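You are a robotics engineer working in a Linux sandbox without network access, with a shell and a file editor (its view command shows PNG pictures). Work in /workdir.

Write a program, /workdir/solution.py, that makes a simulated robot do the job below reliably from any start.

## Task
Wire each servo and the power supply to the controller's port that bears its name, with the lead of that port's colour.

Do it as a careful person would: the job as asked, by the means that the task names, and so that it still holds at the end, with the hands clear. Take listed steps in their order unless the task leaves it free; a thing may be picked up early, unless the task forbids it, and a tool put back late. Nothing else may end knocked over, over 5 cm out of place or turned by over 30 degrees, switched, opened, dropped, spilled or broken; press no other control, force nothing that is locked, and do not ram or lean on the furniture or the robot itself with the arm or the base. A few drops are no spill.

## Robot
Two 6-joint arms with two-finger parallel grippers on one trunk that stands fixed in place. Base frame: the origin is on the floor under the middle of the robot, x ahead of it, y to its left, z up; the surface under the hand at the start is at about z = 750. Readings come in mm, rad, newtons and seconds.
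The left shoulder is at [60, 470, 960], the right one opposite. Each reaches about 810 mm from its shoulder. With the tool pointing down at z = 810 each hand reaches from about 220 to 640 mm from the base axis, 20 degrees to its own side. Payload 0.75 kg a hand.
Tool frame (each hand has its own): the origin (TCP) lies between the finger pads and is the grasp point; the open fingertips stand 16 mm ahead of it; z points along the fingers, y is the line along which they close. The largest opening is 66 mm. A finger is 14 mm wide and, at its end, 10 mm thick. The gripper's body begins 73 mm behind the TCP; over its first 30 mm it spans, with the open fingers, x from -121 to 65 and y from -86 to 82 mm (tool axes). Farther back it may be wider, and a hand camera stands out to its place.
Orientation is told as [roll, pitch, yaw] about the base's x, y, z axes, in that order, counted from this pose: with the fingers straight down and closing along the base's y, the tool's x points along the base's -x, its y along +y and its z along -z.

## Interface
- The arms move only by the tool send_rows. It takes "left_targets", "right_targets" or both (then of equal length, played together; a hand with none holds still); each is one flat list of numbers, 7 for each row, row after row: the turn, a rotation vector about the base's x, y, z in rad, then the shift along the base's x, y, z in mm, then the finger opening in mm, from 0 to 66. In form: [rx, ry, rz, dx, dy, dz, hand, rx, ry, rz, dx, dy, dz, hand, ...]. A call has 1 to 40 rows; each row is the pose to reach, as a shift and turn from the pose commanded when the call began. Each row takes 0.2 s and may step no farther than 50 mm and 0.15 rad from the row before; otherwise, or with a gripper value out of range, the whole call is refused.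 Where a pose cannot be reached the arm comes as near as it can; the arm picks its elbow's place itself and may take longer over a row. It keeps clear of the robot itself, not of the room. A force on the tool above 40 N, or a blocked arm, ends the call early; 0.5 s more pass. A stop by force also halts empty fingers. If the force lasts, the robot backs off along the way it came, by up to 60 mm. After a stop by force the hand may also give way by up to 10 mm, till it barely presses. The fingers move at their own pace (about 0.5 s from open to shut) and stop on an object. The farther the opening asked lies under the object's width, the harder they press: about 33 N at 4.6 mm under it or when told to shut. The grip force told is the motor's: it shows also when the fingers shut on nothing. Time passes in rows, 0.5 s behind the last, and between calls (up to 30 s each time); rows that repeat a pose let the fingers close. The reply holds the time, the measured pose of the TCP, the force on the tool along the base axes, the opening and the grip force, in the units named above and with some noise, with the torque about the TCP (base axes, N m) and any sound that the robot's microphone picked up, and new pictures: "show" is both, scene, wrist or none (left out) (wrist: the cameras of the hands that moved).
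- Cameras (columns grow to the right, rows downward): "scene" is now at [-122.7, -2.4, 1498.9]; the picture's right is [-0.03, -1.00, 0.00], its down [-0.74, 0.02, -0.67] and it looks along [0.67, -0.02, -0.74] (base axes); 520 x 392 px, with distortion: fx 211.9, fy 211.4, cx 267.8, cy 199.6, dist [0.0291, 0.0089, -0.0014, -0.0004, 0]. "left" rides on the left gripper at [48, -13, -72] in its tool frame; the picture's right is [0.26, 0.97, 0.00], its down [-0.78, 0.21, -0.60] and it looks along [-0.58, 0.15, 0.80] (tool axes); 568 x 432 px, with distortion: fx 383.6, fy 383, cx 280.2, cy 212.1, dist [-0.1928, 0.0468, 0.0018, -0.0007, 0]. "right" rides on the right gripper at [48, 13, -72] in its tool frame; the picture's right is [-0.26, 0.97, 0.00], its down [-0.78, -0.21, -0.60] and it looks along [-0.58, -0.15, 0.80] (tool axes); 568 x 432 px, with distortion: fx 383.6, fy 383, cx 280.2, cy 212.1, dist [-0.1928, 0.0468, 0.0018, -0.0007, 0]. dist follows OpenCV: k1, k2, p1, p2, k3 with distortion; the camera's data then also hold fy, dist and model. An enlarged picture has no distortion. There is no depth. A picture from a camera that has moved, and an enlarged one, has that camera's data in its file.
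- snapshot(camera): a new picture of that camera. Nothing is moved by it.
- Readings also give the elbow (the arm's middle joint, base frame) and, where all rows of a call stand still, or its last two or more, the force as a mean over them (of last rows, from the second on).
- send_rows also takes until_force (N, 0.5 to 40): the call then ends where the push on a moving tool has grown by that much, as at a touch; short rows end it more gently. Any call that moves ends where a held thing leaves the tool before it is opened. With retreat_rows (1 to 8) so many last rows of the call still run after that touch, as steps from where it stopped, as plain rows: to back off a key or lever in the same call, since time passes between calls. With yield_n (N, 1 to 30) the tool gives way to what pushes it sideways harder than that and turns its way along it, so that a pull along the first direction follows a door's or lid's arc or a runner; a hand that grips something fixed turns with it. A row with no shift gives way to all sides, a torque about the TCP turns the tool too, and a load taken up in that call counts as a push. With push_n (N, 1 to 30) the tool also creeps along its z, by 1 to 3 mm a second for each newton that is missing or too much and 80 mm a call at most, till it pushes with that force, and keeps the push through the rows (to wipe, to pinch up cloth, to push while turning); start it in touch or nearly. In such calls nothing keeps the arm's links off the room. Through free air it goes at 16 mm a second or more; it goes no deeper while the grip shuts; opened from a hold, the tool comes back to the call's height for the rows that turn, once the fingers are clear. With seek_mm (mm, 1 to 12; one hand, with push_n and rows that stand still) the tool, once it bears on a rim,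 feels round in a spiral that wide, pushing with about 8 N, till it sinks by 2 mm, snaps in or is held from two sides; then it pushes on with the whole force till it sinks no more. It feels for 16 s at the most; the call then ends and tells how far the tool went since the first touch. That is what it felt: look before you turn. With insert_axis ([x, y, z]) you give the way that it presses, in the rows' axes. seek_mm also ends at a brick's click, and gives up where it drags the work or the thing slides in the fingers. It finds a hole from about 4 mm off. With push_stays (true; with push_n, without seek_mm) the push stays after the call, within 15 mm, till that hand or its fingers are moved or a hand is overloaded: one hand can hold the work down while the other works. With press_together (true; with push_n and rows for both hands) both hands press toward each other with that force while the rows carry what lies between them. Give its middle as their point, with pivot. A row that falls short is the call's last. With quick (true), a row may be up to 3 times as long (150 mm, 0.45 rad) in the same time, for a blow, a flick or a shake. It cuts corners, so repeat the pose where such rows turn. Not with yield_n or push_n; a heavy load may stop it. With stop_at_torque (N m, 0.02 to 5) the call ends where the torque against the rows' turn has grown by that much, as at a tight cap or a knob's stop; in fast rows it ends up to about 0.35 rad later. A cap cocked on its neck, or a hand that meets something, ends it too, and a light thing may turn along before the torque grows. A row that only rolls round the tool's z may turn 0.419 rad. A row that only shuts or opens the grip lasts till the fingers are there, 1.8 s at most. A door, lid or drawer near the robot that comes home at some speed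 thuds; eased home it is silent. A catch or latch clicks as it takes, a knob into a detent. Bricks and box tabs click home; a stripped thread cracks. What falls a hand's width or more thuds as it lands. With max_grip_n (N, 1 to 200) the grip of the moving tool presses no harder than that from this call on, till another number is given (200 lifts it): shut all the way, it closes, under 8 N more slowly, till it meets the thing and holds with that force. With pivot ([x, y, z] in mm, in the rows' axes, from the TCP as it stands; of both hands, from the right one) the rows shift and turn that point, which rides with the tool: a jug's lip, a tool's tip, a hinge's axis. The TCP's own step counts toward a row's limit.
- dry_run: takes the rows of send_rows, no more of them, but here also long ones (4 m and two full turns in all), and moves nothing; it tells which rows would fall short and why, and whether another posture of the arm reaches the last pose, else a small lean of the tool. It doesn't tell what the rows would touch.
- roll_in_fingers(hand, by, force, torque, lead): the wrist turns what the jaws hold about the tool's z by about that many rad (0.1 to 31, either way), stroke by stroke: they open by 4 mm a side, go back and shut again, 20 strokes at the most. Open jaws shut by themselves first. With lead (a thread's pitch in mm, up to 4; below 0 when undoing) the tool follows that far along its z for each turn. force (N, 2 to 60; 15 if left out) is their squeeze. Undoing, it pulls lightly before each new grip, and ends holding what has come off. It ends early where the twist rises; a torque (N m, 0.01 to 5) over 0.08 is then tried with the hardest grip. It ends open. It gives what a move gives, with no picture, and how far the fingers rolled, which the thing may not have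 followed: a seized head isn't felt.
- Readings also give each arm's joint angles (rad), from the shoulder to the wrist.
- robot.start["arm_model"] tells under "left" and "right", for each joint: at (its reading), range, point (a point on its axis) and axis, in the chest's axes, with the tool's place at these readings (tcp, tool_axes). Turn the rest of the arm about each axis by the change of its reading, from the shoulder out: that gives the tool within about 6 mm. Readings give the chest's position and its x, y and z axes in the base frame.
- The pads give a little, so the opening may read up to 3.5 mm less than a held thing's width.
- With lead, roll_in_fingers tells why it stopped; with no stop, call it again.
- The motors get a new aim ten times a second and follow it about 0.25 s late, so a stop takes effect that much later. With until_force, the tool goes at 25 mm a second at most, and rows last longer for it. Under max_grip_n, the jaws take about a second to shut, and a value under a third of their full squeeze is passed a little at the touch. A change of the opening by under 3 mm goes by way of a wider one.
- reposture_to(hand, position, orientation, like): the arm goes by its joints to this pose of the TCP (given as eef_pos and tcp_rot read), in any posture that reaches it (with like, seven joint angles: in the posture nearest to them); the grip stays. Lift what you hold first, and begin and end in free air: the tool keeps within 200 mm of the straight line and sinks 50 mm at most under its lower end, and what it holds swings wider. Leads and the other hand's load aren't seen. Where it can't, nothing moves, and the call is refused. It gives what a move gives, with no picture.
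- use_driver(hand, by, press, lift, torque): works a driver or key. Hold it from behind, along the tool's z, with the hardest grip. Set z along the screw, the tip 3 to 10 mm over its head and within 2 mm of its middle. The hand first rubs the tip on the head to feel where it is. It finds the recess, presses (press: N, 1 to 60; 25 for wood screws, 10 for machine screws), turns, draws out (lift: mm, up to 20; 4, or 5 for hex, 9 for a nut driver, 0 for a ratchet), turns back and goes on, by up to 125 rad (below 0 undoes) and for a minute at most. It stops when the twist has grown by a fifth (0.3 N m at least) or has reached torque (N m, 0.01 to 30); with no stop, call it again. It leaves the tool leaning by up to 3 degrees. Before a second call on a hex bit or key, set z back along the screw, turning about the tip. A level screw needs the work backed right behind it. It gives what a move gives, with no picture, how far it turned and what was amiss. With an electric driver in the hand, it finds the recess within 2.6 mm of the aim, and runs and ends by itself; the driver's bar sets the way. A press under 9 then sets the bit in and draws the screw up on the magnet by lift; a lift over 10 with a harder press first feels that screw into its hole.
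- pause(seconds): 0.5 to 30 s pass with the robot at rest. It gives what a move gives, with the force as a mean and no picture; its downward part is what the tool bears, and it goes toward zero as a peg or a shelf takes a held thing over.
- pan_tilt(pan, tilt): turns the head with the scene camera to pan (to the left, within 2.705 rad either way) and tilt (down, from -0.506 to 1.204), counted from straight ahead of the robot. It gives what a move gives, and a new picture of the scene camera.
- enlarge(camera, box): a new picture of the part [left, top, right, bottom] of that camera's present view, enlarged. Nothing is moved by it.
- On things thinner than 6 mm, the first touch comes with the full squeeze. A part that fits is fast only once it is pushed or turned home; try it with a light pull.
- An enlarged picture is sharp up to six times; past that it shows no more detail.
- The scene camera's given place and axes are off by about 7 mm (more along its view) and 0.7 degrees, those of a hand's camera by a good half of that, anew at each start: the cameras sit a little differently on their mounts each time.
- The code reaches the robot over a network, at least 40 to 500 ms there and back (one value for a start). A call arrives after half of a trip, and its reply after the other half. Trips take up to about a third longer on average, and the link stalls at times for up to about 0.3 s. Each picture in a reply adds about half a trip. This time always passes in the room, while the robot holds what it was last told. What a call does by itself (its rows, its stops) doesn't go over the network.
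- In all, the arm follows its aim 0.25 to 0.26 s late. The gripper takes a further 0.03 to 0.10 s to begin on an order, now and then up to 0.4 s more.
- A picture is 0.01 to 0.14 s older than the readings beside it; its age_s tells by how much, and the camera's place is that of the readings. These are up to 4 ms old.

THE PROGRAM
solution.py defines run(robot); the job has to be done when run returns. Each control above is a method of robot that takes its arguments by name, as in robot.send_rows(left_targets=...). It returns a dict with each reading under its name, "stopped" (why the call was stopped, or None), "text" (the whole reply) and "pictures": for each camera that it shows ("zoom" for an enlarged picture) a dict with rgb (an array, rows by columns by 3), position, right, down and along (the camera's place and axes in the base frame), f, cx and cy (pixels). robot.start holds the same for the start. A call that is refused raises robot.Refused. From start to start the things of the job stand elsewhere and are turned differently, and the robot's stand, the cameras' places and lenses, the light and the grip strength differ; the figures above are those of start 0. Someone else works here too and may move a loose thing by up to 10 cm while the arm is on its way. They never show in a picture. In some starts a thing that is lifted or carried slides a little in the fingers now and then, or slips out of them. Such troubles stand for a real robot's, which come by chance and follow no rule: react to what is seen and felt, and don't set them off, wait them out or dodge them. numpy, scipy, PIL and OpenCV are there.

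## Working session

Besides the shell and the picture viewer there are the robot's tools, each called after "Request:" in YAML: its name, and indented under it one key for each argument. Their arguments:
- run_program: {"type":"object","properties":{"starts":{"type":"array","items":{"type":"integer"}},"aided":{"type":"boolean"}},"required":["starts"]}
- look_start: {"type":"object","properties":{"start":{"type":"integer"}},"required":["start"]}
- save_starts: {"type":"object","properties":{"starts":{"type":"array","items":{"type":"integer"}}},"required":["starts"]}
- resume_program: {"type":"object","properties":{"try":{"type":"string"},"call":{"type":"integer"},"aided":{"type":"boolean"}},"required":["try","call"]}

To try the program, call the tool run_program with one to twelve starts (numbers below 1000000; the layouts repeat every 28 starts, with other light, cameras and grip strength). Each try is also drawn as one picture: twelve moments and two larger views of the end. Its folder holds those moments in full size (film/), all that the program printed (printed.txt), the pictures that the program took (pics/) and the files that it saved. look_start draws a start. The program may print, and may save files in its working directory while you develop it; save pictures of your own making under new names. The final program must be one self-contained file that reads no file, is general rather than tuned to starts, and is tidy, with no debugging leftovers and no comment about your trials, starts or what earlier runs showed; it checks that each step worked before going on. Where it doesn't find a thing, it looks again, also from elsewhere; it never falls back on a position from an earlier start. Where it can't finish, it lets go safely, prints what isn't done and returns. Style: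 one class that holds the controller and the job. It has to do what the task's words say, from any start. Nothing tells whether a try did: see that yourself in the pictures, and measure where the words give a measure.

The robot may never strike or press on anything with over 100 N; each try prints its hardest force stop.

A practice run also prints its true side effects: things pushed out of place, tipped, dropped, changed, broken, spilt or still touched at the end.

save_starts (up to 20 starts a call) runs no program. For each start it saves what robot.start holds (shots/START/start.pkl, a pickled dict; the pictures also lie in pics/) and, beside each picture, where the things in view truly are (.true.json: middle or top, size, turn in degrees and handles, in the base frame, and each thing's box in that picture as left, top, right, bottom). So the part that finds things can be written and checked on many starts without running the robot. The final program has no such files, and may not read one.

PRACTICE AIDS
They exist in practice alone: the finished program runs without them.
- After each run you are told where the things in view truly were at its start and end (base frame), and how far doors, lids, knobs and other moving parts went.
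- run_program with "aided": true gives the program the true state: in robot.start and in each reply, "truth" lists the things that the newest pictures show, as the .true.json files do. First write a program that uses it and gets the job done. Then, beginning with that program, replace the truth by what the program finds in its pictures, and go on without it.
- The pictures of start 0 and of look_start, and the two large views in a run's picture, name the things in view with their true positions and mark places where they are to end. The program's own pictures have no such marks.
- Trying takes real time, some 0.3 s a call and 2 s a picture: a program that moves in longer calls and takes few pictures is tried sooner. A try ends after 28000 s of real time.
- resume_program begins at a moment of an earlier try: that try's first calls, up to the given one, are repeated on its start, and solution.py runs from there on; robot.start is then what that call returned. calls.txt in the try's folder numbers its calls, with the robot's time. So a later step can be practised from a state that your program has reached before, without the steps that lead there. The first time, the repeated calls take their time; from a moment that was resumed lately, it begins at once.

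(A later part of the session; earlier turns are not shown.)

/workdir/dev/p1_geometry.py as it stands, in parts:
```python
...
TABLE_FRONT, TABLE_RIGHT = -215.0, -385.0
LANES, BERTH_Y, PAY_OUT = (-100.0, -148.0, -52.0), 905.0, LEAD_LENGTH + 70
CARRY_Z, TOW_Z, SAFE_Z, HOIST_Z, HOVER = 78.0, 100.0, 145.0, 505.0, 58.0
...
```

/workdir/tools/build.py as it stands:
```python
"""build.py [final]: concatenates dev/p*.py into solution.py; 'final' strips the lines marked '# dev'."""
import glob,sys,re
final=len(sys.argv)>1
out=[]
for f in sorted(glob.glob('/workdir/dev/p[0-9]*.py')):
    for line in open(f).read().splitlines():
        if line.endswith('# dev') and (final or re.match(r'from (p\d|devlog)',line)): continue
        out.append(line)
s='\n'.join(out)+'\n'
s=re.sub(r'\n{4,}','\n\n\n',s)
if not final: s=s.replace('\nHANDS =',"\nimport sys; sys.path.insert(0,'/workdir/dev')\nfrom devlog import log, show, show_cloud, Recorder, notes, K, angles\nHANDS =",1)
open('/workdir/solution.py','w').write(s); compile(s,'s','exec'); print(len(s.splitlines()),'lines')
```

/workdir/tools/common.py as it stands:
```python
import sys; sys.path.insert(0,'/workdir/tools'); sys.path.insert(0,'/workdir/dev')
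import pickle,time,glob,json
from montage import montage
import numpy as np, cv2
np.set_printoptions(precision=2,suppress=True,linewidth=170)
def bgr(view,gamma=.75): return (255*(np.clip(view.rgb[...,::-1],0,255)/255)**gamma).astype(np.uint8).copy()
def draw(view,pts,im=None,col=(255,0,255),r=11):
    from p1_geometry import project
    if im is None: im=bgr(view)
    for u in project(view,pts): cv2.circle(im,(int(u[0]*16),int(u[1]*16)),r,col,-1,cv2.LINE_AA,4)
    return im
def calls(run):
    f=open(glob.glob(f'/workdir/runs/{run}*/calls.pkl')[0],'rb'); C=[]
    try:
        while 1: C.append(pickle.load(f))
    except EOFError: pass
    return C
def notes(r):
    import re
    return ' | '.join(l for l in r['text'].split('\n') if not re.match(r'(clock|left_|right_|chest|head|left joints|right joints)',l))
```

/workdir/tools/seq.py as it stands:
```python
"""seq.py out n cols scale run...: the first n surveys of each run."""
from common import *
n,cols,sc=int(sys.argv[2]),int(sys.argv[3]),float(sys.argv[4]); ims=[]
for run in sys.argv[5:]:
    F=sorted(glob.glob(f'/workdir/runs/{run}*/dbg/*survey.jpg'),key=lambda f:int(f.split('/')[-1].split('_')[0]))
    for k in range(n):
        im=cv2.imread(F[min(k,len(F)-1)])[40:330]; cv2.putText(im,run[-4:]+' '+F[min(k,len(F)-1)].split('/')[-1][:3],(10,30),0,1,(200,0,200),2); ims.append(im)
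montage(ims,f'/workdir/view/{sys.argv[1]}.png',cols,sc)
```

```bash
cd /workdir; sed -i 's/(-100.0, -148.0, -52.0)/(-95.0, -145.0, -55.0)/' dev/p1_geometry.py; python3 tools/build.py
```

```text
1576 lines
```

Request:
run_program:
  starts: [7028,7036,7038,7040,7042,7043,7047,7051]

```text
start 7028: the program ran to its end; ended at 308 s after 165 calls; force stops 0; side effects: none; picture: runs/023_start7028/film.png
truly, at the start (base frame, mm): green lead middle [318.0, -58.0, 753.0]; green plug middle [324.0, 176.0, 756.0], turned -1.0 degrees; green plug middle [313.0, -292.0, 756.0], turned 179.0 degrees; red lead middle [379.0, -30.0, 753.0]; red plug middle [370.0, 204.0, 756.0], turned 2.0 degrees; red plug middle [387.0, -265.0, 756.0], turned -178.0 degrees; yellow lead middle [265.0, 65.0, 754.0]; yellow plug middle [289.0, 278.0, 756.0], turned -41.0 degrees; yellow plug middle [288.0, -161.0, 756.0], turned 168.0 degrees; blue lead middle [287.0, 61.0, 753.0]; blue plug middle [334.0, 290.0, 756.0], turned -14.0 degrees; blue plug middle [244.0, -169.0, 756.0], turned 170.0 degrees
truly, at the end (base frame, mm): green lead middle [317.0, -57.0, 753.0]; green plug middle [324.0, 177.0, 756.0], turned -3.0 degrees; green plug middle [313.0, -292.0, 756.0], turned 179.0 degrees; red lead middle [354.0, 650.0, 754.0]; red plug middle [371.0, 881.0, 759.0], turned 6.0 degrees; red plug middle [352.0, 415.0, 756.0], turned 180.0 degrees; yellow lead middle [315.0, 679.0, 753.0]; yellow plug middle [333.0, 911.0, 758.0], turned 3.0 degrees; yellow plug middle [312.0, 445.0, 756.0], turned 179.0 degrees; blue lead middle [279.0, 677.0, 753.0]; blue plug middle [284.0, 911.0, 757.0], turned 0.0 degrees; blue plug middle [290.0, 443.0,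 756.0], turned -177.0 degrees
truly, parts that move: black turntable turns from 0 (shut) to 360 (open) degrees: -0 at the start, -0 to -0 on the way, -0 at the end
Not done: the blue lead at its port, the yellow lead at its port, the red lead at its port, the green lead at its port, the yellow lead at its device, the blue lead at its device, the red lead at its device, the green lead at its device
steps 3 failed 0 short: [None, None, None, None, None, None, None, None]

start 7036: the program ran to its end; ended at 386 s after 167 calls; force stops 0; side effects: none; picture: runs/023_start7036/film.png
truly, at the start (base frame, mm): green lead middle [449.0, -91.0, 753.0]; green plug middle [450.0, 144.0, 756.0], turned 1.0 degrees; green plug middle [455.0, -324.0, 756.0], turned -171.0 degrees; red lead middle [470.0, -5.0, 753.0]; red plug middle [477.0, 230.0, 756.0], turned -2.0 degrees; red plug middle [466.0, -240.0, 756.0], turned 180.0 degrees; yellow lead middle [371.0, 67.0, 754.0]; yellow plug middle [371.0, 301.0, 756.0], turned 0.0 degrees; yellow plug middle [385.0, -167.0, 756.0], turned -177.0 degrees; blue lead middle [388.0, -7.0, 757.0]; blue plug middle [502.0, 189.0, 762.0], turned -51.0 degrees; blue plug middle [355.0, -233.0, 756.0], turned -173.0 degrees
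truly, at the end (base frame, mm): green lead middle [448.0, -90.0, 753.0]; green plug middle [450.0, 144.0, 756.0], turned 1.0 degrees; green plug middle [455.0, -324.0, 756.0], turned -171.0 degrees; red lead middle [407.0, 652.0, 756.0]; red plug middle [460.0, 868.0, 760.0], turned -2.0 degrees; red plug middle [470.0, 462.0, 757.0], turned -123.0 degrees; yellow lead middle [410.0, 636.0, 753.0]; yellow plug middle [424.0, 868.0, 758.0], turned 3.0 degrees; yellow plug middle [409.0, 402.0, 756.0], turned 179.0 degrees; blue lead middle [278.0, 702.0, 717.0]; blue plug middle [370.0, 867.0, 761.0], turned -27.0 degrees; blue plug middle [331.0, 538.0, 761.0], turned -125.0 degrees
truly, parts that move: top drawer cabinet drawer slides from 0 (shut) to 455 (open) mm: 0 at the start, 0 to 0 on the way, 0 at the end; black turntable turns from 0 (shut) to 360 (open) degrees: -0 at the start, -0 to -0 on the way, -0 at the end
Not done: the blue lead at its port, the yellow lead at its port, the red lead at its port, the green lead at its port, the blue lead at its device, the red lead at its device, the yellow lead at its device, the green lead at its device
steps 3 failed 0 short: [None, None, None, None, None, None, None, None]

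start 7038: the program ran to its end; ended at 378 s after 174 calls; force stops 0; side effects: none; picture: runs/023_start7038/film.png
truly, at the start (base frame, mm): green lead middle [441.0, -33.0, 754.0]; green plug middle [435.0, 185.0, 756.0], turned 25.0 degrees; green plug middle [418.0, -255.0, 756.0], turned -166.0 degrees; red lead middle [475.0, 29.0, 753.0]; red plug middle [480.0, 264.0, 756.0], turned -1.0 degrees; red plug middle [469.0, -206.0, 756.0], turned 179.0 degrees; yellow lead middle [434.0, -48.0, 754.0]; yellow plug middle [400.0, 184.0, 756.0], turned 7.0 degrees; yellow plug middle [463.0, -280.0, 756.0], turned -175.0 degrees; blue lead middle [341.0, 9.0, 753.0]; blue plug middle [341.0, 244.0, 756.0], turned 0.0 degrees; blue plug middle [340.0, -225.0, 756.0], turned 180.0 degrees
truly, at the end (base frame, mm): green lead middle [418.0, 635.0, 754.0]; green plug middle [430.0, 867.0, 759.0], turned 4.0 degrees; green plug middle [427.0, 401.0, 756.0], turned -177.0 degrees; red lead middle [453.0, 681.0, 753.0]; red plug middle [470.0, 912.0, 758.0], turned 4.0 degrees; red plug middle [458.0, 447.0, 756.0], turned -178.0 degrees; yellow lead middle [418.0, -47.0, 753.0]; yellow plug middle [400.0, 185.0, 756.0], turned 10.0 degrees; yellow plug middle [458.0, -275.0, 756.0], turned -160.0 degrees; blue lead middle [364.0, 682.0, 753.0]; blue plug middle [381.0, 914.0, 758.0], turned 3.0 degrees; blue plug middle [362.0, 448.0, 756.0], turned 180.0 degrees
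truly, parts that move: top drawer cabinet drawer slides from 0 (shut) to 455 (open) mm: 0 at the start, 0 to 0 on the way, 0 at the end; black turntable turns from 0 (shut) to 360 (open) degrees: -0 at the start, -0 to -0 on the way, -0 at the end
Not done: the blue lead at its port, the yellow lead at its port, the red lead at its port, the green lead at its port, the blue lead at its device, the yellow lead at its device, the green lead at its device, the red lead at its device
steps 3 failed 0 short: [None, None, None, None, None, None, None, None]

start 7040: the program ran to its end; ended at 379 s after 169 calls; force stops 0; side effects: none; picture: runs/023_start7040/film.png
truly, at the start (base frame, mm): green lead middle [443.0, -170.0, 753.0]; green plug middle [447.0, 65.0, 756.0], turned 1.0 degrees; green plug middle [438.0, -404.0, 756.0], turned 179.0 degrees; red lead middle [482.0, 9.0, 753.0]; red plug middle [477.0, 244.0, 756.0], turned 1.0 degrees; red plug middle [487.0, -226.0, 756.0], turned -179.0 degrees; yellow lead middle [438.0, -61.0, 754.0]; yellow plug middle [422.0, 171.0, 756.0], turned -7.0 degrees; yellow plug middle [472.0, -291.0, 756.0], turned -180.0 degrees; blue lead middle [356.0, -125.0, 753.0]; blue plug middle [356.0, 109.0, 756.0], turned 0.0 degrees; blue plug middle [357.0, -360.0, 756.0], turned -180.0 degrees
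truly, at the end (base frame, mm): green lead middle [442.0, -168.0, 753.0]; green plug middle [444.0, 67.0, 756.0], turned 2.0 degrees; green plug middle [438.0, -402.0, 756.0], turned 179.0 degrees; red lead middle [426.0, 591.0, 755.0]; red plug middle [467.0, 815.0, 759.0], turned -3.0 degrees; red plug middle [464.0, 370.0, 756.0], turned -149.0 degrees; yellow lead middle [410.0, 581.0, 754.0]; yellow plug middle [428.0, 812.0, 759.0], turned 5.0 degrees; yellow plug middle [403.0, 347.0, 756.0], turned 177.0 degrees; blue lead middle [365.0, 584.0, 754.0]; blue plug middle [379.0, 813.0, 759.0], turned 8.0 degrees; blue plug middle [380.0, 351.0, 756.0], turned -175.0 degrees
truly, parts that move: top drawer cabinet drawer slides from 0 (shut) to 455 (open) mm: 0 at the start, 0 to 0 on the way, 0 at the end; black turntable turns from 0 (shut) to 360 (open) degrees: -0 at the start, -0 to -0 on the way, -0 at the end
Not done: the blue lead at its port, the yellow lead at its port, the red lead at its port, the green lead at its port, the yellow lead at its device, the green lead at its device, the blue lead at its device, the red lead at its device
steps 3 failed 0 short: [None, None, None, None, None, None, None, None]

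start 7042: the program ran to its end; ended at 358 s after 168 calls; force stops 0; side effects: none; picture: runs/023_start7042/film.png
truly, at the start (base frame, mm): green lead middle [361.0, 9.0, 753.0]; green plug middle [344.0, 242.0, 756.0], turned 5.0 degrees; green plug middle [368.0, -226.0, 756.0], turned -179.0 degrees; red lead middle [369.0, 170.0, 754.0]; red plug middle [362.0, 402.0, 756.0], turned 11.0 degrees; red plug middle [331.0, -61.0, 757.0], turned 164.0 degrees; yellow lead middle [341.0, 86.0, 753.0]; yellow plug middle [341.0, 319.0, 756.0], turned -8.0 degrees; yellow plug middle [357.0, -148.0, 756.0], turned -178.0 degrees; blue lead middle [297.0, 161.0, 753.0]; blue plug middle [321.0, 394.0, 756.0], turned -6.0 degrees; blue plug middle [273.0, -72.0, 756.0], turned 174.0 degrees; small canvas panel middle [633.0, -138.0, 755.0], turned -92.0 degrees; small canvas panel middle [635.0, -135.0, 752.0], turned -88.0 degrees; fat round brush middle [620.0, 85.0, 754.0], turned -1.0 degrees; flat brush middle [620.0, 215.0, 754.0], turned -2.0 degrees
truly, at the end (base frame, mm): green lead middle [361.0, 12.0, 753.0]; green plug middle [350.0, 247.0, 756.0], turned 5.0 degrees; green plug middle [368.0, -222.0, 756.0], turned -179.0 degrees; red lead middle [358.0, 765.0, 753.0]; red plug middle [375.0, 533.0, 756.0], turned -171.0 degrees; yellow lead middle [322.0, 781.0, 753.0]; yellow plug middle [330.0, 1015.0, 758.0], turned 2.0 degrees; yellow plug middle [327.0, 547.0, 756.0], turned -179.0 degrees; blue lead middle [252.0, 782.0, 753.0]; blue plug middle [264.0, 551.0, 756.0], turned -170.0 degrees
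truly, parts that move: black turntable turns from 0 (shut) to 360 (open) degrees: -0 at the start, -0 to -0 on the way, -0 at the end
Not done: the blue lead at its port, the yellow lead at its port, the red lead at its port, the green lead at its port, the red lead at its device, the blue lead at its device, the yellow lead at its device, the green lead at its device
steps 3 failed 0 short: [None, None, None, None, None, None, None, None]

start 7043: the program ran to its end; ended at 496 s after 229 calls; force stops 0; side effects: none; picture: runs/023_start7043/film.png
truly, at the start (base frame, mm): green lead middle [438.0, -57.0, 754.0]; green plug middle [423.0, 175.0, 756.0], turned 6.0 degrees; green plug middle [473.0, -286.0, 756.0], turned -164.0 degrees; red lead middle [445.0, 61.0, 754.0]; red plug middle [444.0, 295.0, 756.0], turned 5.0 degrees; red plug middle [420.0, -172.0, 757.0], turned 168.0 degrees; yellow lead middle [391.0, 124.0, 753.0]; yellow plug middle [391.0, 359.0, 756.0], turned 0.0 degrees; yellow plug middle [391.0, -110.0, 756.0], turned 180.0 degrees; blue lead middle [363.0, -61.0, 753.0]; blue plug middle [377.0, 173.0, 756.0], turned -4.0 degrees; blue plug middle [348.0, -295.0, 756.0], turned 176.0 degrees
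truly, at the end (base frame, mm): green lead middle [422.0, 664.0, 758.0]; green plug middle [431.0, 897.0, 756.0], turned 180.0 degrees; green plug middle [408.0, 433.0, 756.0], turned -7.0 degrees; red lead middle [311.0, 534.0, 745.0]; red plug middle [441.0, 447.0, 759.0], turned 84.0 degrees; red plug middle [412.0, 639.0, 757.0], turned 110.0 degrees; yellow lead middle [388.0, 132.0, 753.0]; yellow plug middle [392.0, 367.0, 756.0], turned -2.0 degrees; yellow plug middle [391.0, -102.0, 756.0], turned -180.0 degrees; blue lead middle [359.0, 680.0, 754.0]; blue plug middle [381.0, 909.0, 759.0], turned 7.0 degrees; blue plug middle [354.0, 447.0, 756.0], turned -180.0 degrees
truly, parts that move: top drawer cabinet drawer slides from 0 (shut) to 455 (open) mm: 0 at the start, 0 to 0 on the way, 0 at the end; black turntable turns from 0 (shut) to 360 (open) degrees: -0 at the start, -0 to -0 on the way, -0 at the end
Not done: the blue lead at its port, the yellow lead at its port, the red lead at its port, the green lead at its port, the yellow lead at its device, the blue lead at its device, the green lead at its device, the red lead at its device
steps 4 failed 0 short: [None, None, None, None, None, None, None, None]

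start 7047: the program ran to its end; ended at 322 s after 170 calls; force stops 0; side effects: none; picture: runs/023_start7047/film.png
truly, at the start (base frame, mm): green lead middle [370.0, -16.0, 753.0]; green plug middle [387.0, 216.0, 756.0], turned 0.0 degrees; green plug middle [353.0, -248.0, 756.0], turned 178.0 degrees; red lead middle [411.0, 87.0, 753.0]; red plug middle [393.0, 321.0, 756.0], turned 4.0 degrees; red plug middle [429.0, -147.0, 756.0], turned -176.0 degrees; yellow lead middle [342.0, 69.0, 754.0]; yellow plug middle [319.0, 301.0, 756.0], turned 11.0 degrees; yellow plug middle [371.0, -162.0, 757.0], turned -164.0 degrees; blue lead middle [365.0, -46.0, 754.0]; blue plug middle [284.0, 173.0, 756.0], turned 26.0 degrees; blue plug middle [413.0, -274.0, 756.0], turned -177.0 degrees
truly, at the end (base frame, mm): green lead middle [368.0, -15.0, 753.0]; green plug middle [387.0, 218.0, 756.0], turned 1.0 degrees; green plug middle [353.0, -248.0, 756.0], turned 179.0 degrees; red lead middle [409.0, 676.0, 753.0]; red plug middle [424.0, 908.0, 757.0], turned 1.0 degrees; red plug middle [447.0, 450.0, 756.0], turned -159.0 degrees; yellow lead middle [373.0, 676.0, 753.0]; yellow plug middle [384.0, 909.0, 757.0], turned 1.0 degrees; yellow plug middle [396.0, 445.0, 756.0], turned -169.0 degrees; blue lead middle [319.0, 679.0, 753.0]; blue plug middle [336.0, 910.0, 758.0], turned 4.0 degrees; blue plug middle [316.0, 445.0, 756.0], turned 179.0 degrees
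truly, parts that move: top drawer cabinet drawer slides from 0 (shut) to 455 (open) mm: 0 at the start, 0 to 0 on the way, 0 at the end; black turntable turns from 0 (shut) to 360 (open) degrees: -0 at the start, -0 to -0 on the way, -0 at the end
Not done: the blue lead at its port, the yellow lead at its port, the red lead at its port, the green lead at its port, the blue lead at its device, the yellow lead at its device, the green lead at its device, the red lead at its device
steps 3 failed 0 short: [None, None, None, None, None, None, None, None]

start 7051: the program ran to its end; ended at 310 s after 167 calls; force stops 0; side effects: none; picture: runs/023_start7051/film.png
truly, at the start (base frame, mm): green lead middle [449.0, 55.0, 753.0]; green plug middle [402.0, 284.0, 757.0], turned 16.0 degrees; green plug middle [479.0, -177.0, 756.0], turned -173.0 degrees; red lead middle [475.0, 190.0, 753.0]; red plug middle [467.0, 425.0, 756.0], turned 2.0 degrees; red plug middle [483.0, -45.0, 756.0], turned -178.0 degrees; yellow lead middle [358.0, 154.0, 753.0]; yellow plug middle [375.0, 387.0, 756.0], turned -4.0 degrees; yellow plug middle [340.0, -80.0, 756.0], turned 176.0 degrees; blue lead middle [411.0, 132.0, 753.0]; blue plug middle [429.0, 366.0, 756.0], turned -7.0 degrees; blue plug middle [397.0, -102.0, 756.0], turned 177.0 degrees
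truly, at the end (base frame, mm): green lead middle [412.0, 783.0, 753.0]; green plug middle [428.0, 1015.0, 758.0], turned 3.0 degrees; green plug middle [405.0, 548.0, 756.0], turned 179.0 degrees; red lead middle [469.0, 707.0, 753.0]; red plug middle [465.0, 941.0, 758.0], turned 3.0 degrees; red plug middle [461.0, 472.0, 756.0], turned 171.0 degrees; yellow lead middle [358.0, 154.0, 753.0]; yellow plug middle [375.0, 387.0, 756.0], turned -4.0 degrees; yellow plug middle [340.0, -80.0, 756.0], turned 176.0 degrees; blue lead middle [309.0, 813.0, 750.0]; blue plug middle [376.0, 1017.0, 759.0], turned -6.0 degrees; blue plug middle [387.0, 649.0, 756.0], turned -110.0 degrees
truly, parts that move: top drawer cabinet drawer slides from 0 (shut) to 455 (open) mm: 0 at the start, 0 to 0 on the way, 0 at the end; black turntable turns from 0 (shut) to 360 (open) degrees: -0 at the start, -0 to -0 on the way, -0 at the end
Not done: the blue lead at its port, the yellow lead at its port, the red lead at its port, the green lead at its port, the yellow lead at its device, the red lead at its device, the blue lead at its device, the green lead at its device
steps 3 failed 0 short: [None, None, None, None, None, None, None, None]
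```

```bash
cd /workdir/tools; python3 seq.py m 5 5 0.28 023_start7028 023_start7036 023_start7038 023_start7040 023_start7042 023_start7043 023_start7047 023_start7051; cp ../view/m.png ../view/m1.png; python3 - <<'E'
import cv2, glob, numpy as np
fs = sorted(glob.glob('../runs/023_start7036/dbg/*air*'))+sorted(glob.glob('../runs/023_start7051/dbg/*air*'))+sorted(glob.glob('../runs/023_start7043/dbg/*air*'))
print([f[-28:] for f in fs])
ims=[cv2.resize(cv2.imread(f),(480,360)) for f in fs[:12]]
while len(ims)%4: ims.append(ims[0]*0)
cv2.imwrite('../view/m.png',np.vstack([np.hstack(ims[i:i+4]) for i in range(0,len(ims),4)]))
E
grep -n "route\|lay down\|DO\|TROUBLE\|NOTE" ../runs/023_start70{36,51,43}/out.txt | cut -c18-200
```

```text
['_start7036/dbg/072_5_air.jpg', '_start7036/dbg/111_1_air.jpg', '_start7036/dbg/152_7_air.jpg', '_start7051/dbg/082_5_air.jpg', '_start7051/dbg/117_1_air.jpg', '_start7051/dbg/151_9_air.jpg', '_start7043/dbg/076_6_air.jpg', '_start7043/dbg/123_2_air.jpg', '_start7043/dbg/163_8_air.jpg', '_start7043/dbg/212_7_air.jpg']
7036/out.txt:39:[60] DO move_plug left yellow [-152.9  343.2    7.1] -> -21.0 (22, 0, 0, 1, False) 3.1 
7036/out.txt:46:[70]   lay down at [-95.  905.    8.5] [ 0.  0. 90.] tool [-94.9 900.3  18.2] 2.91
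7036/out.txt:47:[70]   route [(-151, 311, 154), (-156, 206, 511), (-156, 246, 511)] [0.5 0.3 0.1 0.9 0.2]
7036/out.txt:67:[98] DO move_plug left blue [-20.4 231.2  10.4] -> 165.2 (22, -8, 0, -7, False) 4.48 
7036/out.txt:74:[109]   lay down at [-145.   905.     8.5] [ 0.  0. 90.] tool [-144.9  892.8   17.5] 5.05
7036/out.txt:75:[109]   route [(-84, 200, 153), (-86, 214, 511), (-86, 254, 511)] [1.5 1.3 1.1 2.  1. ]
7036/out.txt:95:[135] DO move_plug left red [-47.1 272.7   5.1] -> 275.2 (22, -8, 0, -3, False) 3.94 
7036/out.txt:102:[150]   lay down at [-55.  905.    8.5] [ 0.  0. 90.] tool [-54.8 897.2  19.7] 6.53
7036/out.txt:103:[150]   route [(-81, 235, 156), (-87, 210, 513), (-87, 250, 513)] [1.4 1.1 0.9 1.8 0.7]
7051/out.txt:40:[63] DO move_plug left green [-122.8  177.7    6.6] -> 63.0 (33, 0, 0, 1, False) 4.04 
7051/out.txt:47:[80]   lay down at [-95.  905.    8.5] [ 0.  0. 90.] tool [-94.9 900.   19. ] 4.82
7051/out.txt:48:[80]   route [(-119, 141, 155), (-125, 156, 512), (-125, 196, 512)] [1.1 1.1 1.1 1.6 1.2]
7051/out.txt:69:[105] DO move_plug left blue [-96.  262.1   6.5] -> 165.2 (33, 0, 0, 1, False) 3.47 
7051/out.txt:76:[115]   lay down at [-145.   905.     8.5] [ 0.  0. 90.] tool [-145.   898.3   17. ] 4.32
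7051/out.txt:77:[115]   route [(-100, 222, 153), (-104, 117, 511), (-104, 157, 511)] [0.3 0.3 0.1 0.7 0.5]
7051/out.txt:97:[138] DO move_plug left red [-55.3 319.6   4.4] -> 275.2 (22, -16, 0, 1, False) 5.77 
7051/out.txt:106:[149]   lay down at [-55.  830.    8.5] [ 7.5  0.  90. ] tool [-55.  826.6  23.8] 8.01
7051/out.txt:107:[149]   route [(-82, 286, 160), (-90, 181, 515), (-90, 221, 515)] [0.1 0.2 0.4 0.3 0.9]
7043/out.txt:39:[59] DO move_plug left blue [-148.   165.2    4.8] -> 165.2 (22, 0, 0, 1, False) 3.59 
7043/out.txt:47:[74]   lay down at [-145.   905.     8.5] [ 0.  0. 90.] tool [-144.9  906.2   20.7] 4.37
7043/out.txt:48:[74]   route [(-152, 139, 156), (-158, 114, 513), (-158, 154, 513)] [1.1 1.1 0.8 1.6 0.7]
7043/out.txt:69:[101] DO move_plug left green [-103.7  170.8    1. ] -> 63.0 (22, 0, 0, 1, False) 3.1 
7043/out.txt:76:[121]   lay down at [-95.  905.    8.5] [ 0.  0. 90.] tool [-94.9 902.5  18. ] 4.34
7043/out.txt:77:[121]   route [(-102, 136, 154), (-107, 111, 511), (-107, 151, 511)] [1.3 1.1 1.  1.7 0.8]
7043/out.txt:97:[145] DO move_plug left red [-75.  587.7   5.4] -> 275.2 (11, 0, 0, 1, False) 4.15 
7043/out.txt:104:[161]   lay down at [-55.  845.    8.5] [ 0.4  0.  90. ] tool [-55.  844.1  19.3] 6.64
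7043/out.txt:105:[161]   route [(-85, 567, 155), (-90, 462, 512), (-61, 299, 473)] [0.  0.1 0.1 0.2 0.3]
7043/out.txt:106:[164]    NOTE: heard: thud, thud [-6.3, -5.6, 1.4]
7043/out.txt:131:[193] DO move_plug left green [-26.9 613.7  13.5] -> 63.0 (11, 0, 0, 1, False) 3.69 
7043/out.txt:138:[210]   lay down at [-95.  890.    8.5] [ 0.  0. 90.] tool [-95.  891.3  23. ] 5.43
7043/out.txt:139:[210]   route [(-81, 585, 159), (-90, 480, 515), (-103, 346, 476)] [0.2 0.2 0.2 0.4 0.5]
7043/out.txt:140:[213]    NOTE: heard: thud [-5.8, -6.4, 2.2]
```

View /workdir/view/m1.png

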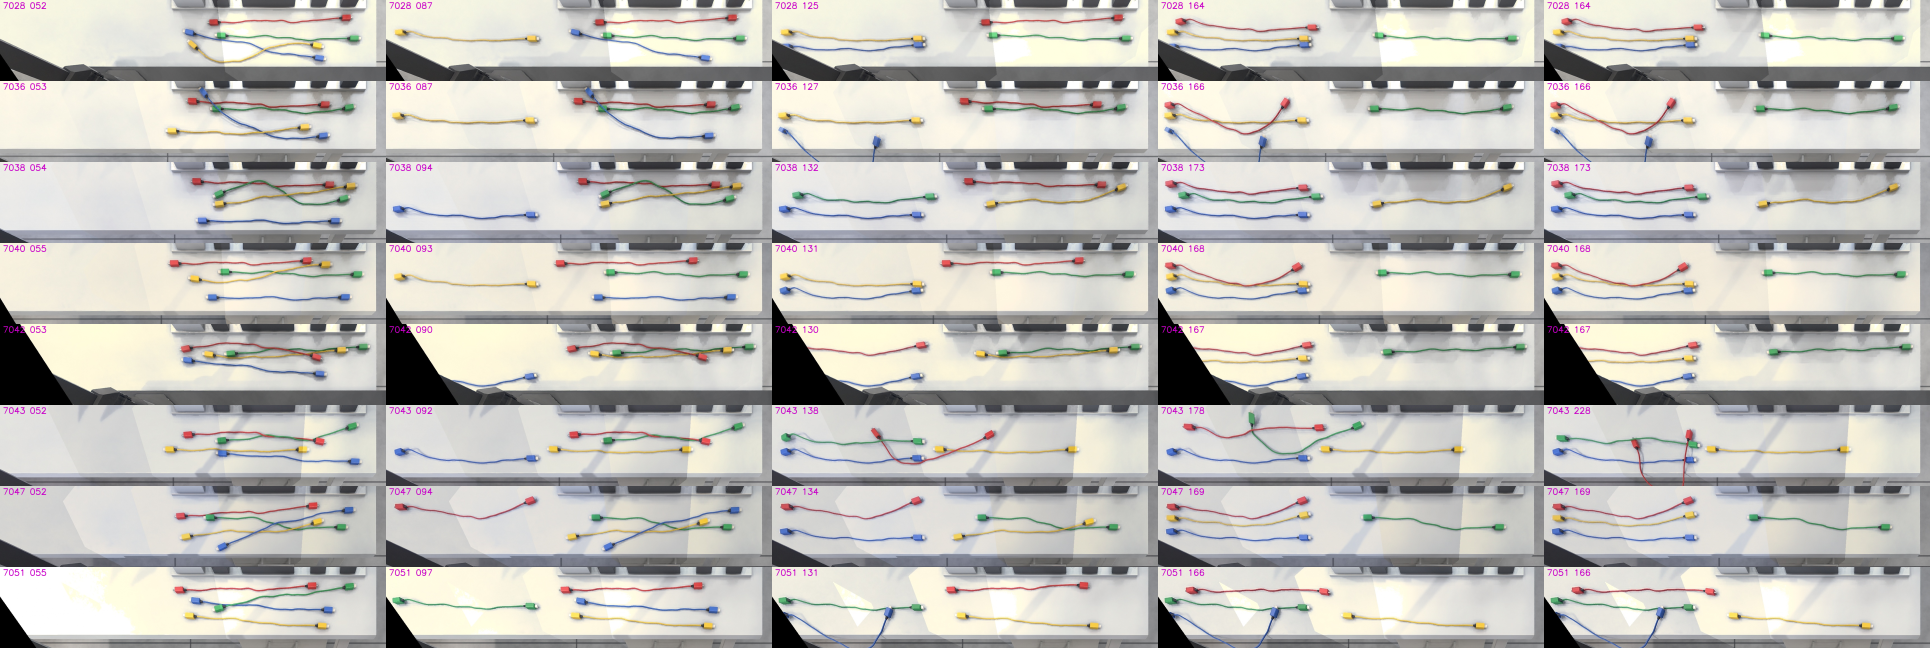

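View /workdir/view/m.png

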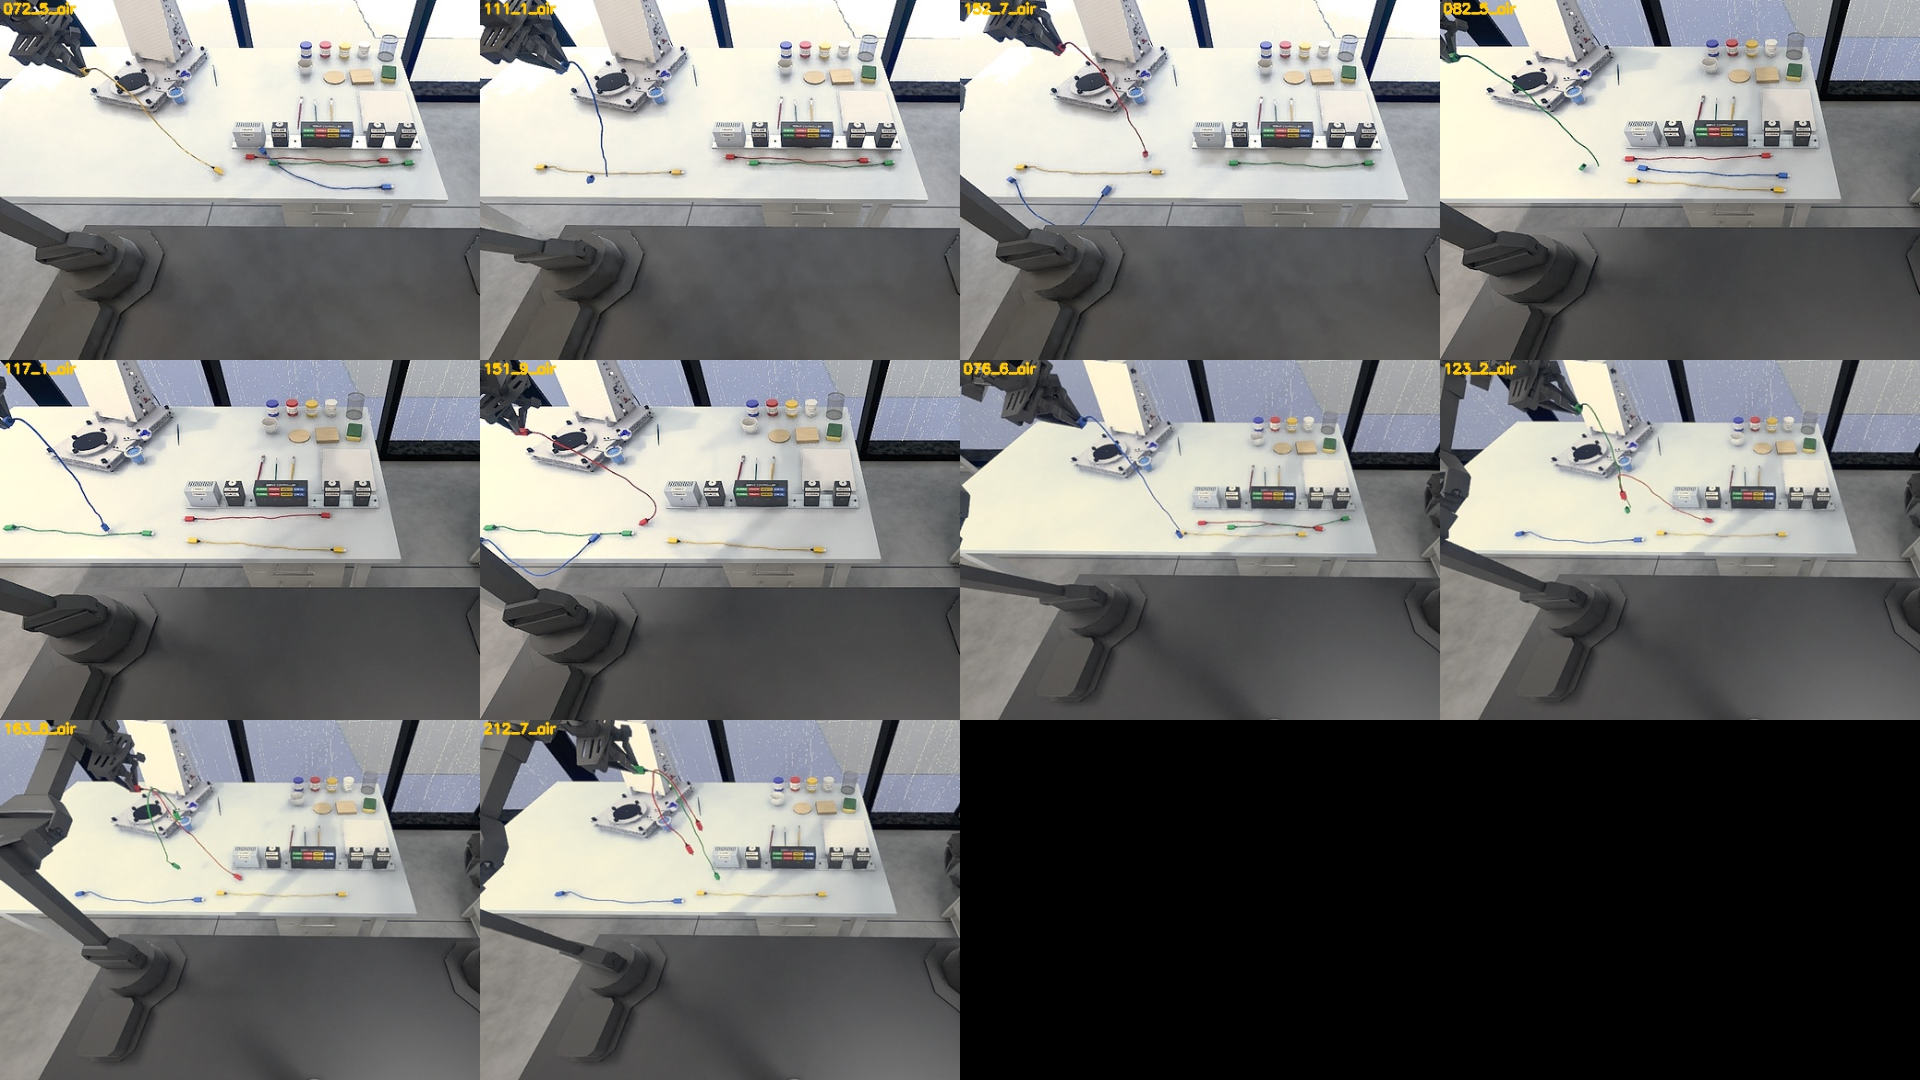

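```bash
cd /workdir; cat dev/p2_scene.py | sed -n 95,210p; grep -n "crossings" runs/023_start*/out.txt | awk -F: '!s[$1]++' | cut -c1-150;  grep -n "crossings" runs/023_start7043/out.txt
```

```text
    return max(fits, key=lambda found: found.share * found.count)


def track_plug(view, colour, frame, sigma, rolls, solids=()):
    """Fit a plug near a frame, rolling it by each of these degrees until it fits well."""
    best = None
    for roll in np.radians(rolls):
        found = track(view, body_outline(colour, solids), rolled(frame, roll), sigma, 1.5)
        found.share *= found.count > 20
        if best is None or found.share > best.share + 0.05:
            best = found
        if best.share > 0.9:
            break
    return best


def shortfall(view, socket):
    """How far a plug in a socket is short of being home; None for an empty socket."""
    points = carry(socket_pose(socket), grid(np.linspace(-13, 7, 9), np.linspace(-4, 4, 5), origin=BODY[2] * Z))
    if colour_masks(sample(view.rgb, project(view, points)))[socket.colour].mean() < 0.7:
        return None
    found = track_plug(view, socket.colour, socket_pose(socket, 1.0), spread((2, 1.5, 4), (3, 1.5, 0.2)),
                       ROLLS if socket.round else (0,))
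    log("  home", socket.colour, socket.y, found.pose[:3, 3] - socket_pose(socket)[:3, 3], found.count, round(found.share, 2))  # dev
    nose = carry(found.pose, BODY[0] * X) - carry(socket_pose(socket), BODY[0] * X)
    return -nose[0] if found.share > 0.5 and abs(nose[1]) < 3 else None


def find_plugs(views, colours, xs, ys):
    """What may be plugs of some colours within a part of the table, the likeliest first; xs and ys step by 1 mm."""
    masks, plugs = colour_masks(mosaic(views, grid(xs, ys, origin=BODY[2] * Z))), []
    for colour in colours:
        mask = np.float32(masks[colour])
        density = cv2.GaussianBlur(mask, None, 5) * (cv2.blur(mask, (45, 45)) < 0.7)
        for _ in range(12):
            i, j = np.unravel_index(density.argmax(), density.shape)
            if density[i, j] > 0.5:
                middle = np.array([xs[i], ys[j], BODY[2]])
                plugs.append(orient_plug(best_view(views, middle), colour, middle))
                cv2.circle(density, (int(j), int(i)), 26, 0, -1)
    return sorted(plugs, key=lambda plug: -plug.score)


def orient_plug(view, colour, middle):
    """Turn a plug about a place till its body, its dark sleeve and its pale nose match the picture."""
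    offsets = np.array([pose(None, offset) for offset in product((-8, -4, 0, 4, 8), (-3, 0, 3), [0])])
    frames = np.concatenate([pose(turn(yaw * Z), middle) @ offsets for yaw in np.radians(np.arange(0, 360, 7.5))])

    def colours(*ranges):
        return sample(view.rgb, project(view, carry(frames, list(product(*ranges)))))

    def coloured(*ranges, covered=0.0):
        return sum(mask.mean(1) * (1 if name == colour else covered) for name, mask in colour_masks(colours(*ranges)).items())

    body = coloured(np.linspace(-13, 13, 7), (-5.5, 0, 5.5), (-4, 5), covered=0.6)
    beside = coloured(np.linspace(-12, 12, 7), (-15, 15), [0])
    sleeve, nose = (colours(side * np.linspace(19, 23, 5), (-1, 0, 1), [1]).max(-1).mean(1) for side in (-1, 1))
    cable = coloured(np.linspace(-36, -28, 4), (-2, 0, 2), [-1]) - coloured(np.linspace(20, 30, 4), (-2, 0, 2), [0])
    score = 2 * body - beside + 0.5 * cable + np.minimum(0.7, (nose - sleeve) / np.median(view.rgb[::4, ::4].max(-1)))
    return Record(colour=colour, pose=frames[score.argmax()], score=score.max(), view=view)


def find_leads(views):
    """For each colour the points of the table that its lead hides from the head."""
    points = grid(TABLE_XS[::2], TABLE_YS[::2], origin=CABLE_THICKNESS / 2 * Z)
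    return {colour: points[mask] for colour, mask in colour_masks(mosaic(views, points)).items()}


def find_crossings(views):
    """Pairs of an upper and a lower lead: the upper one fills a gap in the lower one."""
    masks, crossings = colour_masks(mosaic(views, grid(TABLE_XS[TABLE_XS < 10], TABLE_YS, origin=CABLE_THICKNESS * Z))), set()
    for lower, mask in masks.items():
        _, labels, sizes, _ = cv2.connectedComponentsWithStats(np.uint8(mask))
        pieces = [np.argwhere(labels == k) for k in np.flatnonzero(sizes[:, cv2.CC_STAT_AREA] > 40)[1:]]
        for first, second in combinations(pieces, 2):
            gaps, nearest = KDTree(first).query(second)
            if gaps.min() < 70:
                bridge = np.linspace(first[nearest[gaps.argmin()]], second[gaps.argmin()], 20).round().astype(int)
                crossings |= {(upper, lower) for upper in masks if upper != lower and masks[upper][tuple(bridge.T)].mean() > 0.3}
    return crossings


def raise_lead(eye, flat, colour, sockets, second=None):
    """Points on a lead. Their height comes from a second view, or else from how a cable droops from a socket."""
    heights = np.arange(CABLE_THICKNESS / 2, 62, 2.5)
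    rays = eye + (flat - eye)[:, None] * ((heights - eye[2]) / (heights[0] - eye[2]))[:, None]
    ends = np.array([(SEATED_X - BODY[0] - SLEEVE, s.y) for s in sockets if s.colour == colour and s.taken]).reshape(-1, 2)
    share = np.linalg.norm(rays[:, :, None, :2] - ends, axis=-1).min(-1, initial=DROOP_LENGTH) / DROOP_LENGTH
    cost = np.abs(heights - SOCKET_Z * (1 - share ** 2 * (3 - 2 * share))) / 40
    if second and len(flat):
        pixels, mask = project(second, rays), colour_masks(second.rgb)[colour]
        off = sample(cv2.distanceTransform(np.uint8(~mask), cv2.DIST_L2, 3), pixels)
        unseen = ~in_picture(second, pixels) | hidden(second.pose[:3, 3], rays.reshape(-1, 3), second.fingers).reshape(off.shape)
        near = np.exp(-((flat[:, None] - flat) ** 2).sum(-1) / 10 ** 2)
        cost += near @ np.where(unseen, 0.6, np.minimum(off / 12, 1.2)) / near.sum(1, keepdims=True)
    points = rays[np.arange(len(rays)), cost.argmin(1)]
    return points[points[:, 0] < 30]


def cable_pieces(plug, points, count):
    """Poses along the cable that leaves a plug's pose, about 10 mm apart and heading toward the plug."""
    place, bearing, pieces = carry(plug, (-BODY[0] - SLEEVE, 0, 0)), heading(plug) + np.pi, []
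    for _ in range(count):
        turns = np.radians(np.arange(-45, 46, 5))
        ways = np.c_[np.cos(bearing + turns), np.sin(bearing + turns)]
        probes = place[:2] + ways[:, None] * np.array([6, 10, 14, 20, 26])[:, None]
        nearness = np.exp(-((probes[:, :, None] - points[:, :2]) ** 2).sum(-1) / 10).sum(-1) @ (1, 1, 1, 0.4, 0.3)
        best = (nearness * np.cos(turns)).argmax()
        if nearness[best] < 0.3:
            break
        bearing, place = bearing + turns[best], np.r_[probes[best, 1], place[2]]
        near = points[np.linalg.norm(points[:, :2] - place[:2], axis=1) < 4]
        if len(near):
            place = near.mean(0)
            pieces.append(pose(turn((bearing + np.pi) * Z), place))
    return pieces
runs/023_start7028/out.txt:30:[52]   crossings {('yellow', 'blue')}
runs/023_start7036/out.txt:30:[53]   crossings {('blue', 'green'), ('blue', 'red'), ('yellow', 'blue')}
runs/023_start7038/out.txt:30:[54]   crossings {('green', 'red'), ('yellow', 'green')}
runs/023_start7040/out.txt:30:[55]   crossings {('yellow', 'green')}
runs/023_start7042/out.txt:30:[53]   crossings {('yellow', 'green'), ('red', 'yellow'), ('red', 'green')}
runs/023_start7043/out.txt:30:[52]   crossings {('green', 'red'), ('red', 'green')}
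runs/023_start7047/out.txt:30:[52]   crossings {('blue', 'green'), ('yellow', 'green'), ('blue', 'yellow')}
runs/023_start7051/out.txt:30:[55]   crossings {('green', 'blue')}
30:[52]   crossings {('green', 'red'), ('red', 'green')}
60:[92]   crossings {('green', 'red'), ('red', 'green')}
89:[138]   crossings {('green', 'red'), ('red', 'blue'), ('red', 'yellow')}
118:[178]   crossings set()
152:[228]   crossings {('red', 'blue'), ('red', 'green')}
```

```bash
cd /workdir/tools; cat replay.py | head -40; python3 - <<'E'
import cv2, glob, numpy as np
ims=[]
for r in ('7043','7036','7038','7042'):
    f=sorted(glob.glob(f'../runs/023_start{r}/dbg/*survey*'))[0]; im=cv2.imread(f); print(im.shape)
    ims.append(cv2.resize(im[20:230,560:1340],None,fx=2.2,fy=2.2,interpolation=cv2.INTER_CUBIC))
cv2.imwrite('../view/m.png',np.vstack(ims))
E
```

```text
"""Helpers that rebuild a Wiring object at a survey of a recorded run."""
from common import *
import devlog
devlog.S['quiet']=True
LOG=[]
def _log(*a): LOG.append(' '.join(str(round(float(x),2) if isinstance(x,(float,np.floating)) else x) for x in a))
devlog.log=_log; devlog.show=lambda *a,**k:None; devlog.show_cloud=lambda *a,**k:None
from p4_job import *
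class Tape:
    Refused=Exception
    def __init__(s,C): s.C=C; s.start=C[0][2]; s.i=0
    def nxt(s,kind):
        s.i+=1
        while s.C[s.i][0]!=kind: s.i+=1
        return s.C[s.i][2]
    def pan_tilt(s,**k): return s.nxt('pan_tilt')
    def enlarge(s,**k):
        if s.C[s.i+1:s.i+2] and s.C[s.i+1][0]=='enlarge': return s.nxt('enlarge')
        return s.C[s.i][2]
    def dry_run(s,**k): return dict(text='')
def load(run):
    C=calls(run); t=Tape(C); w=Wiring(t); w.find_rail()
    S=[i for i in range(t.i+1,len(C)) if C[i][0]=='enlarge' and C[i-1][0]!='enlarge']
    return C,t,w,S
def survey_at(C,t,w,i):
    t.i=i-1; w.reply=[c[2] for c in C[:i] if 'left_eef_pos' in c[2]][-1]; LOG.clear(); w.survey()
(349, 1379, 3)
(349, 1379, 3)
(349, 1379, 3)
(349, 1379, 3)
```

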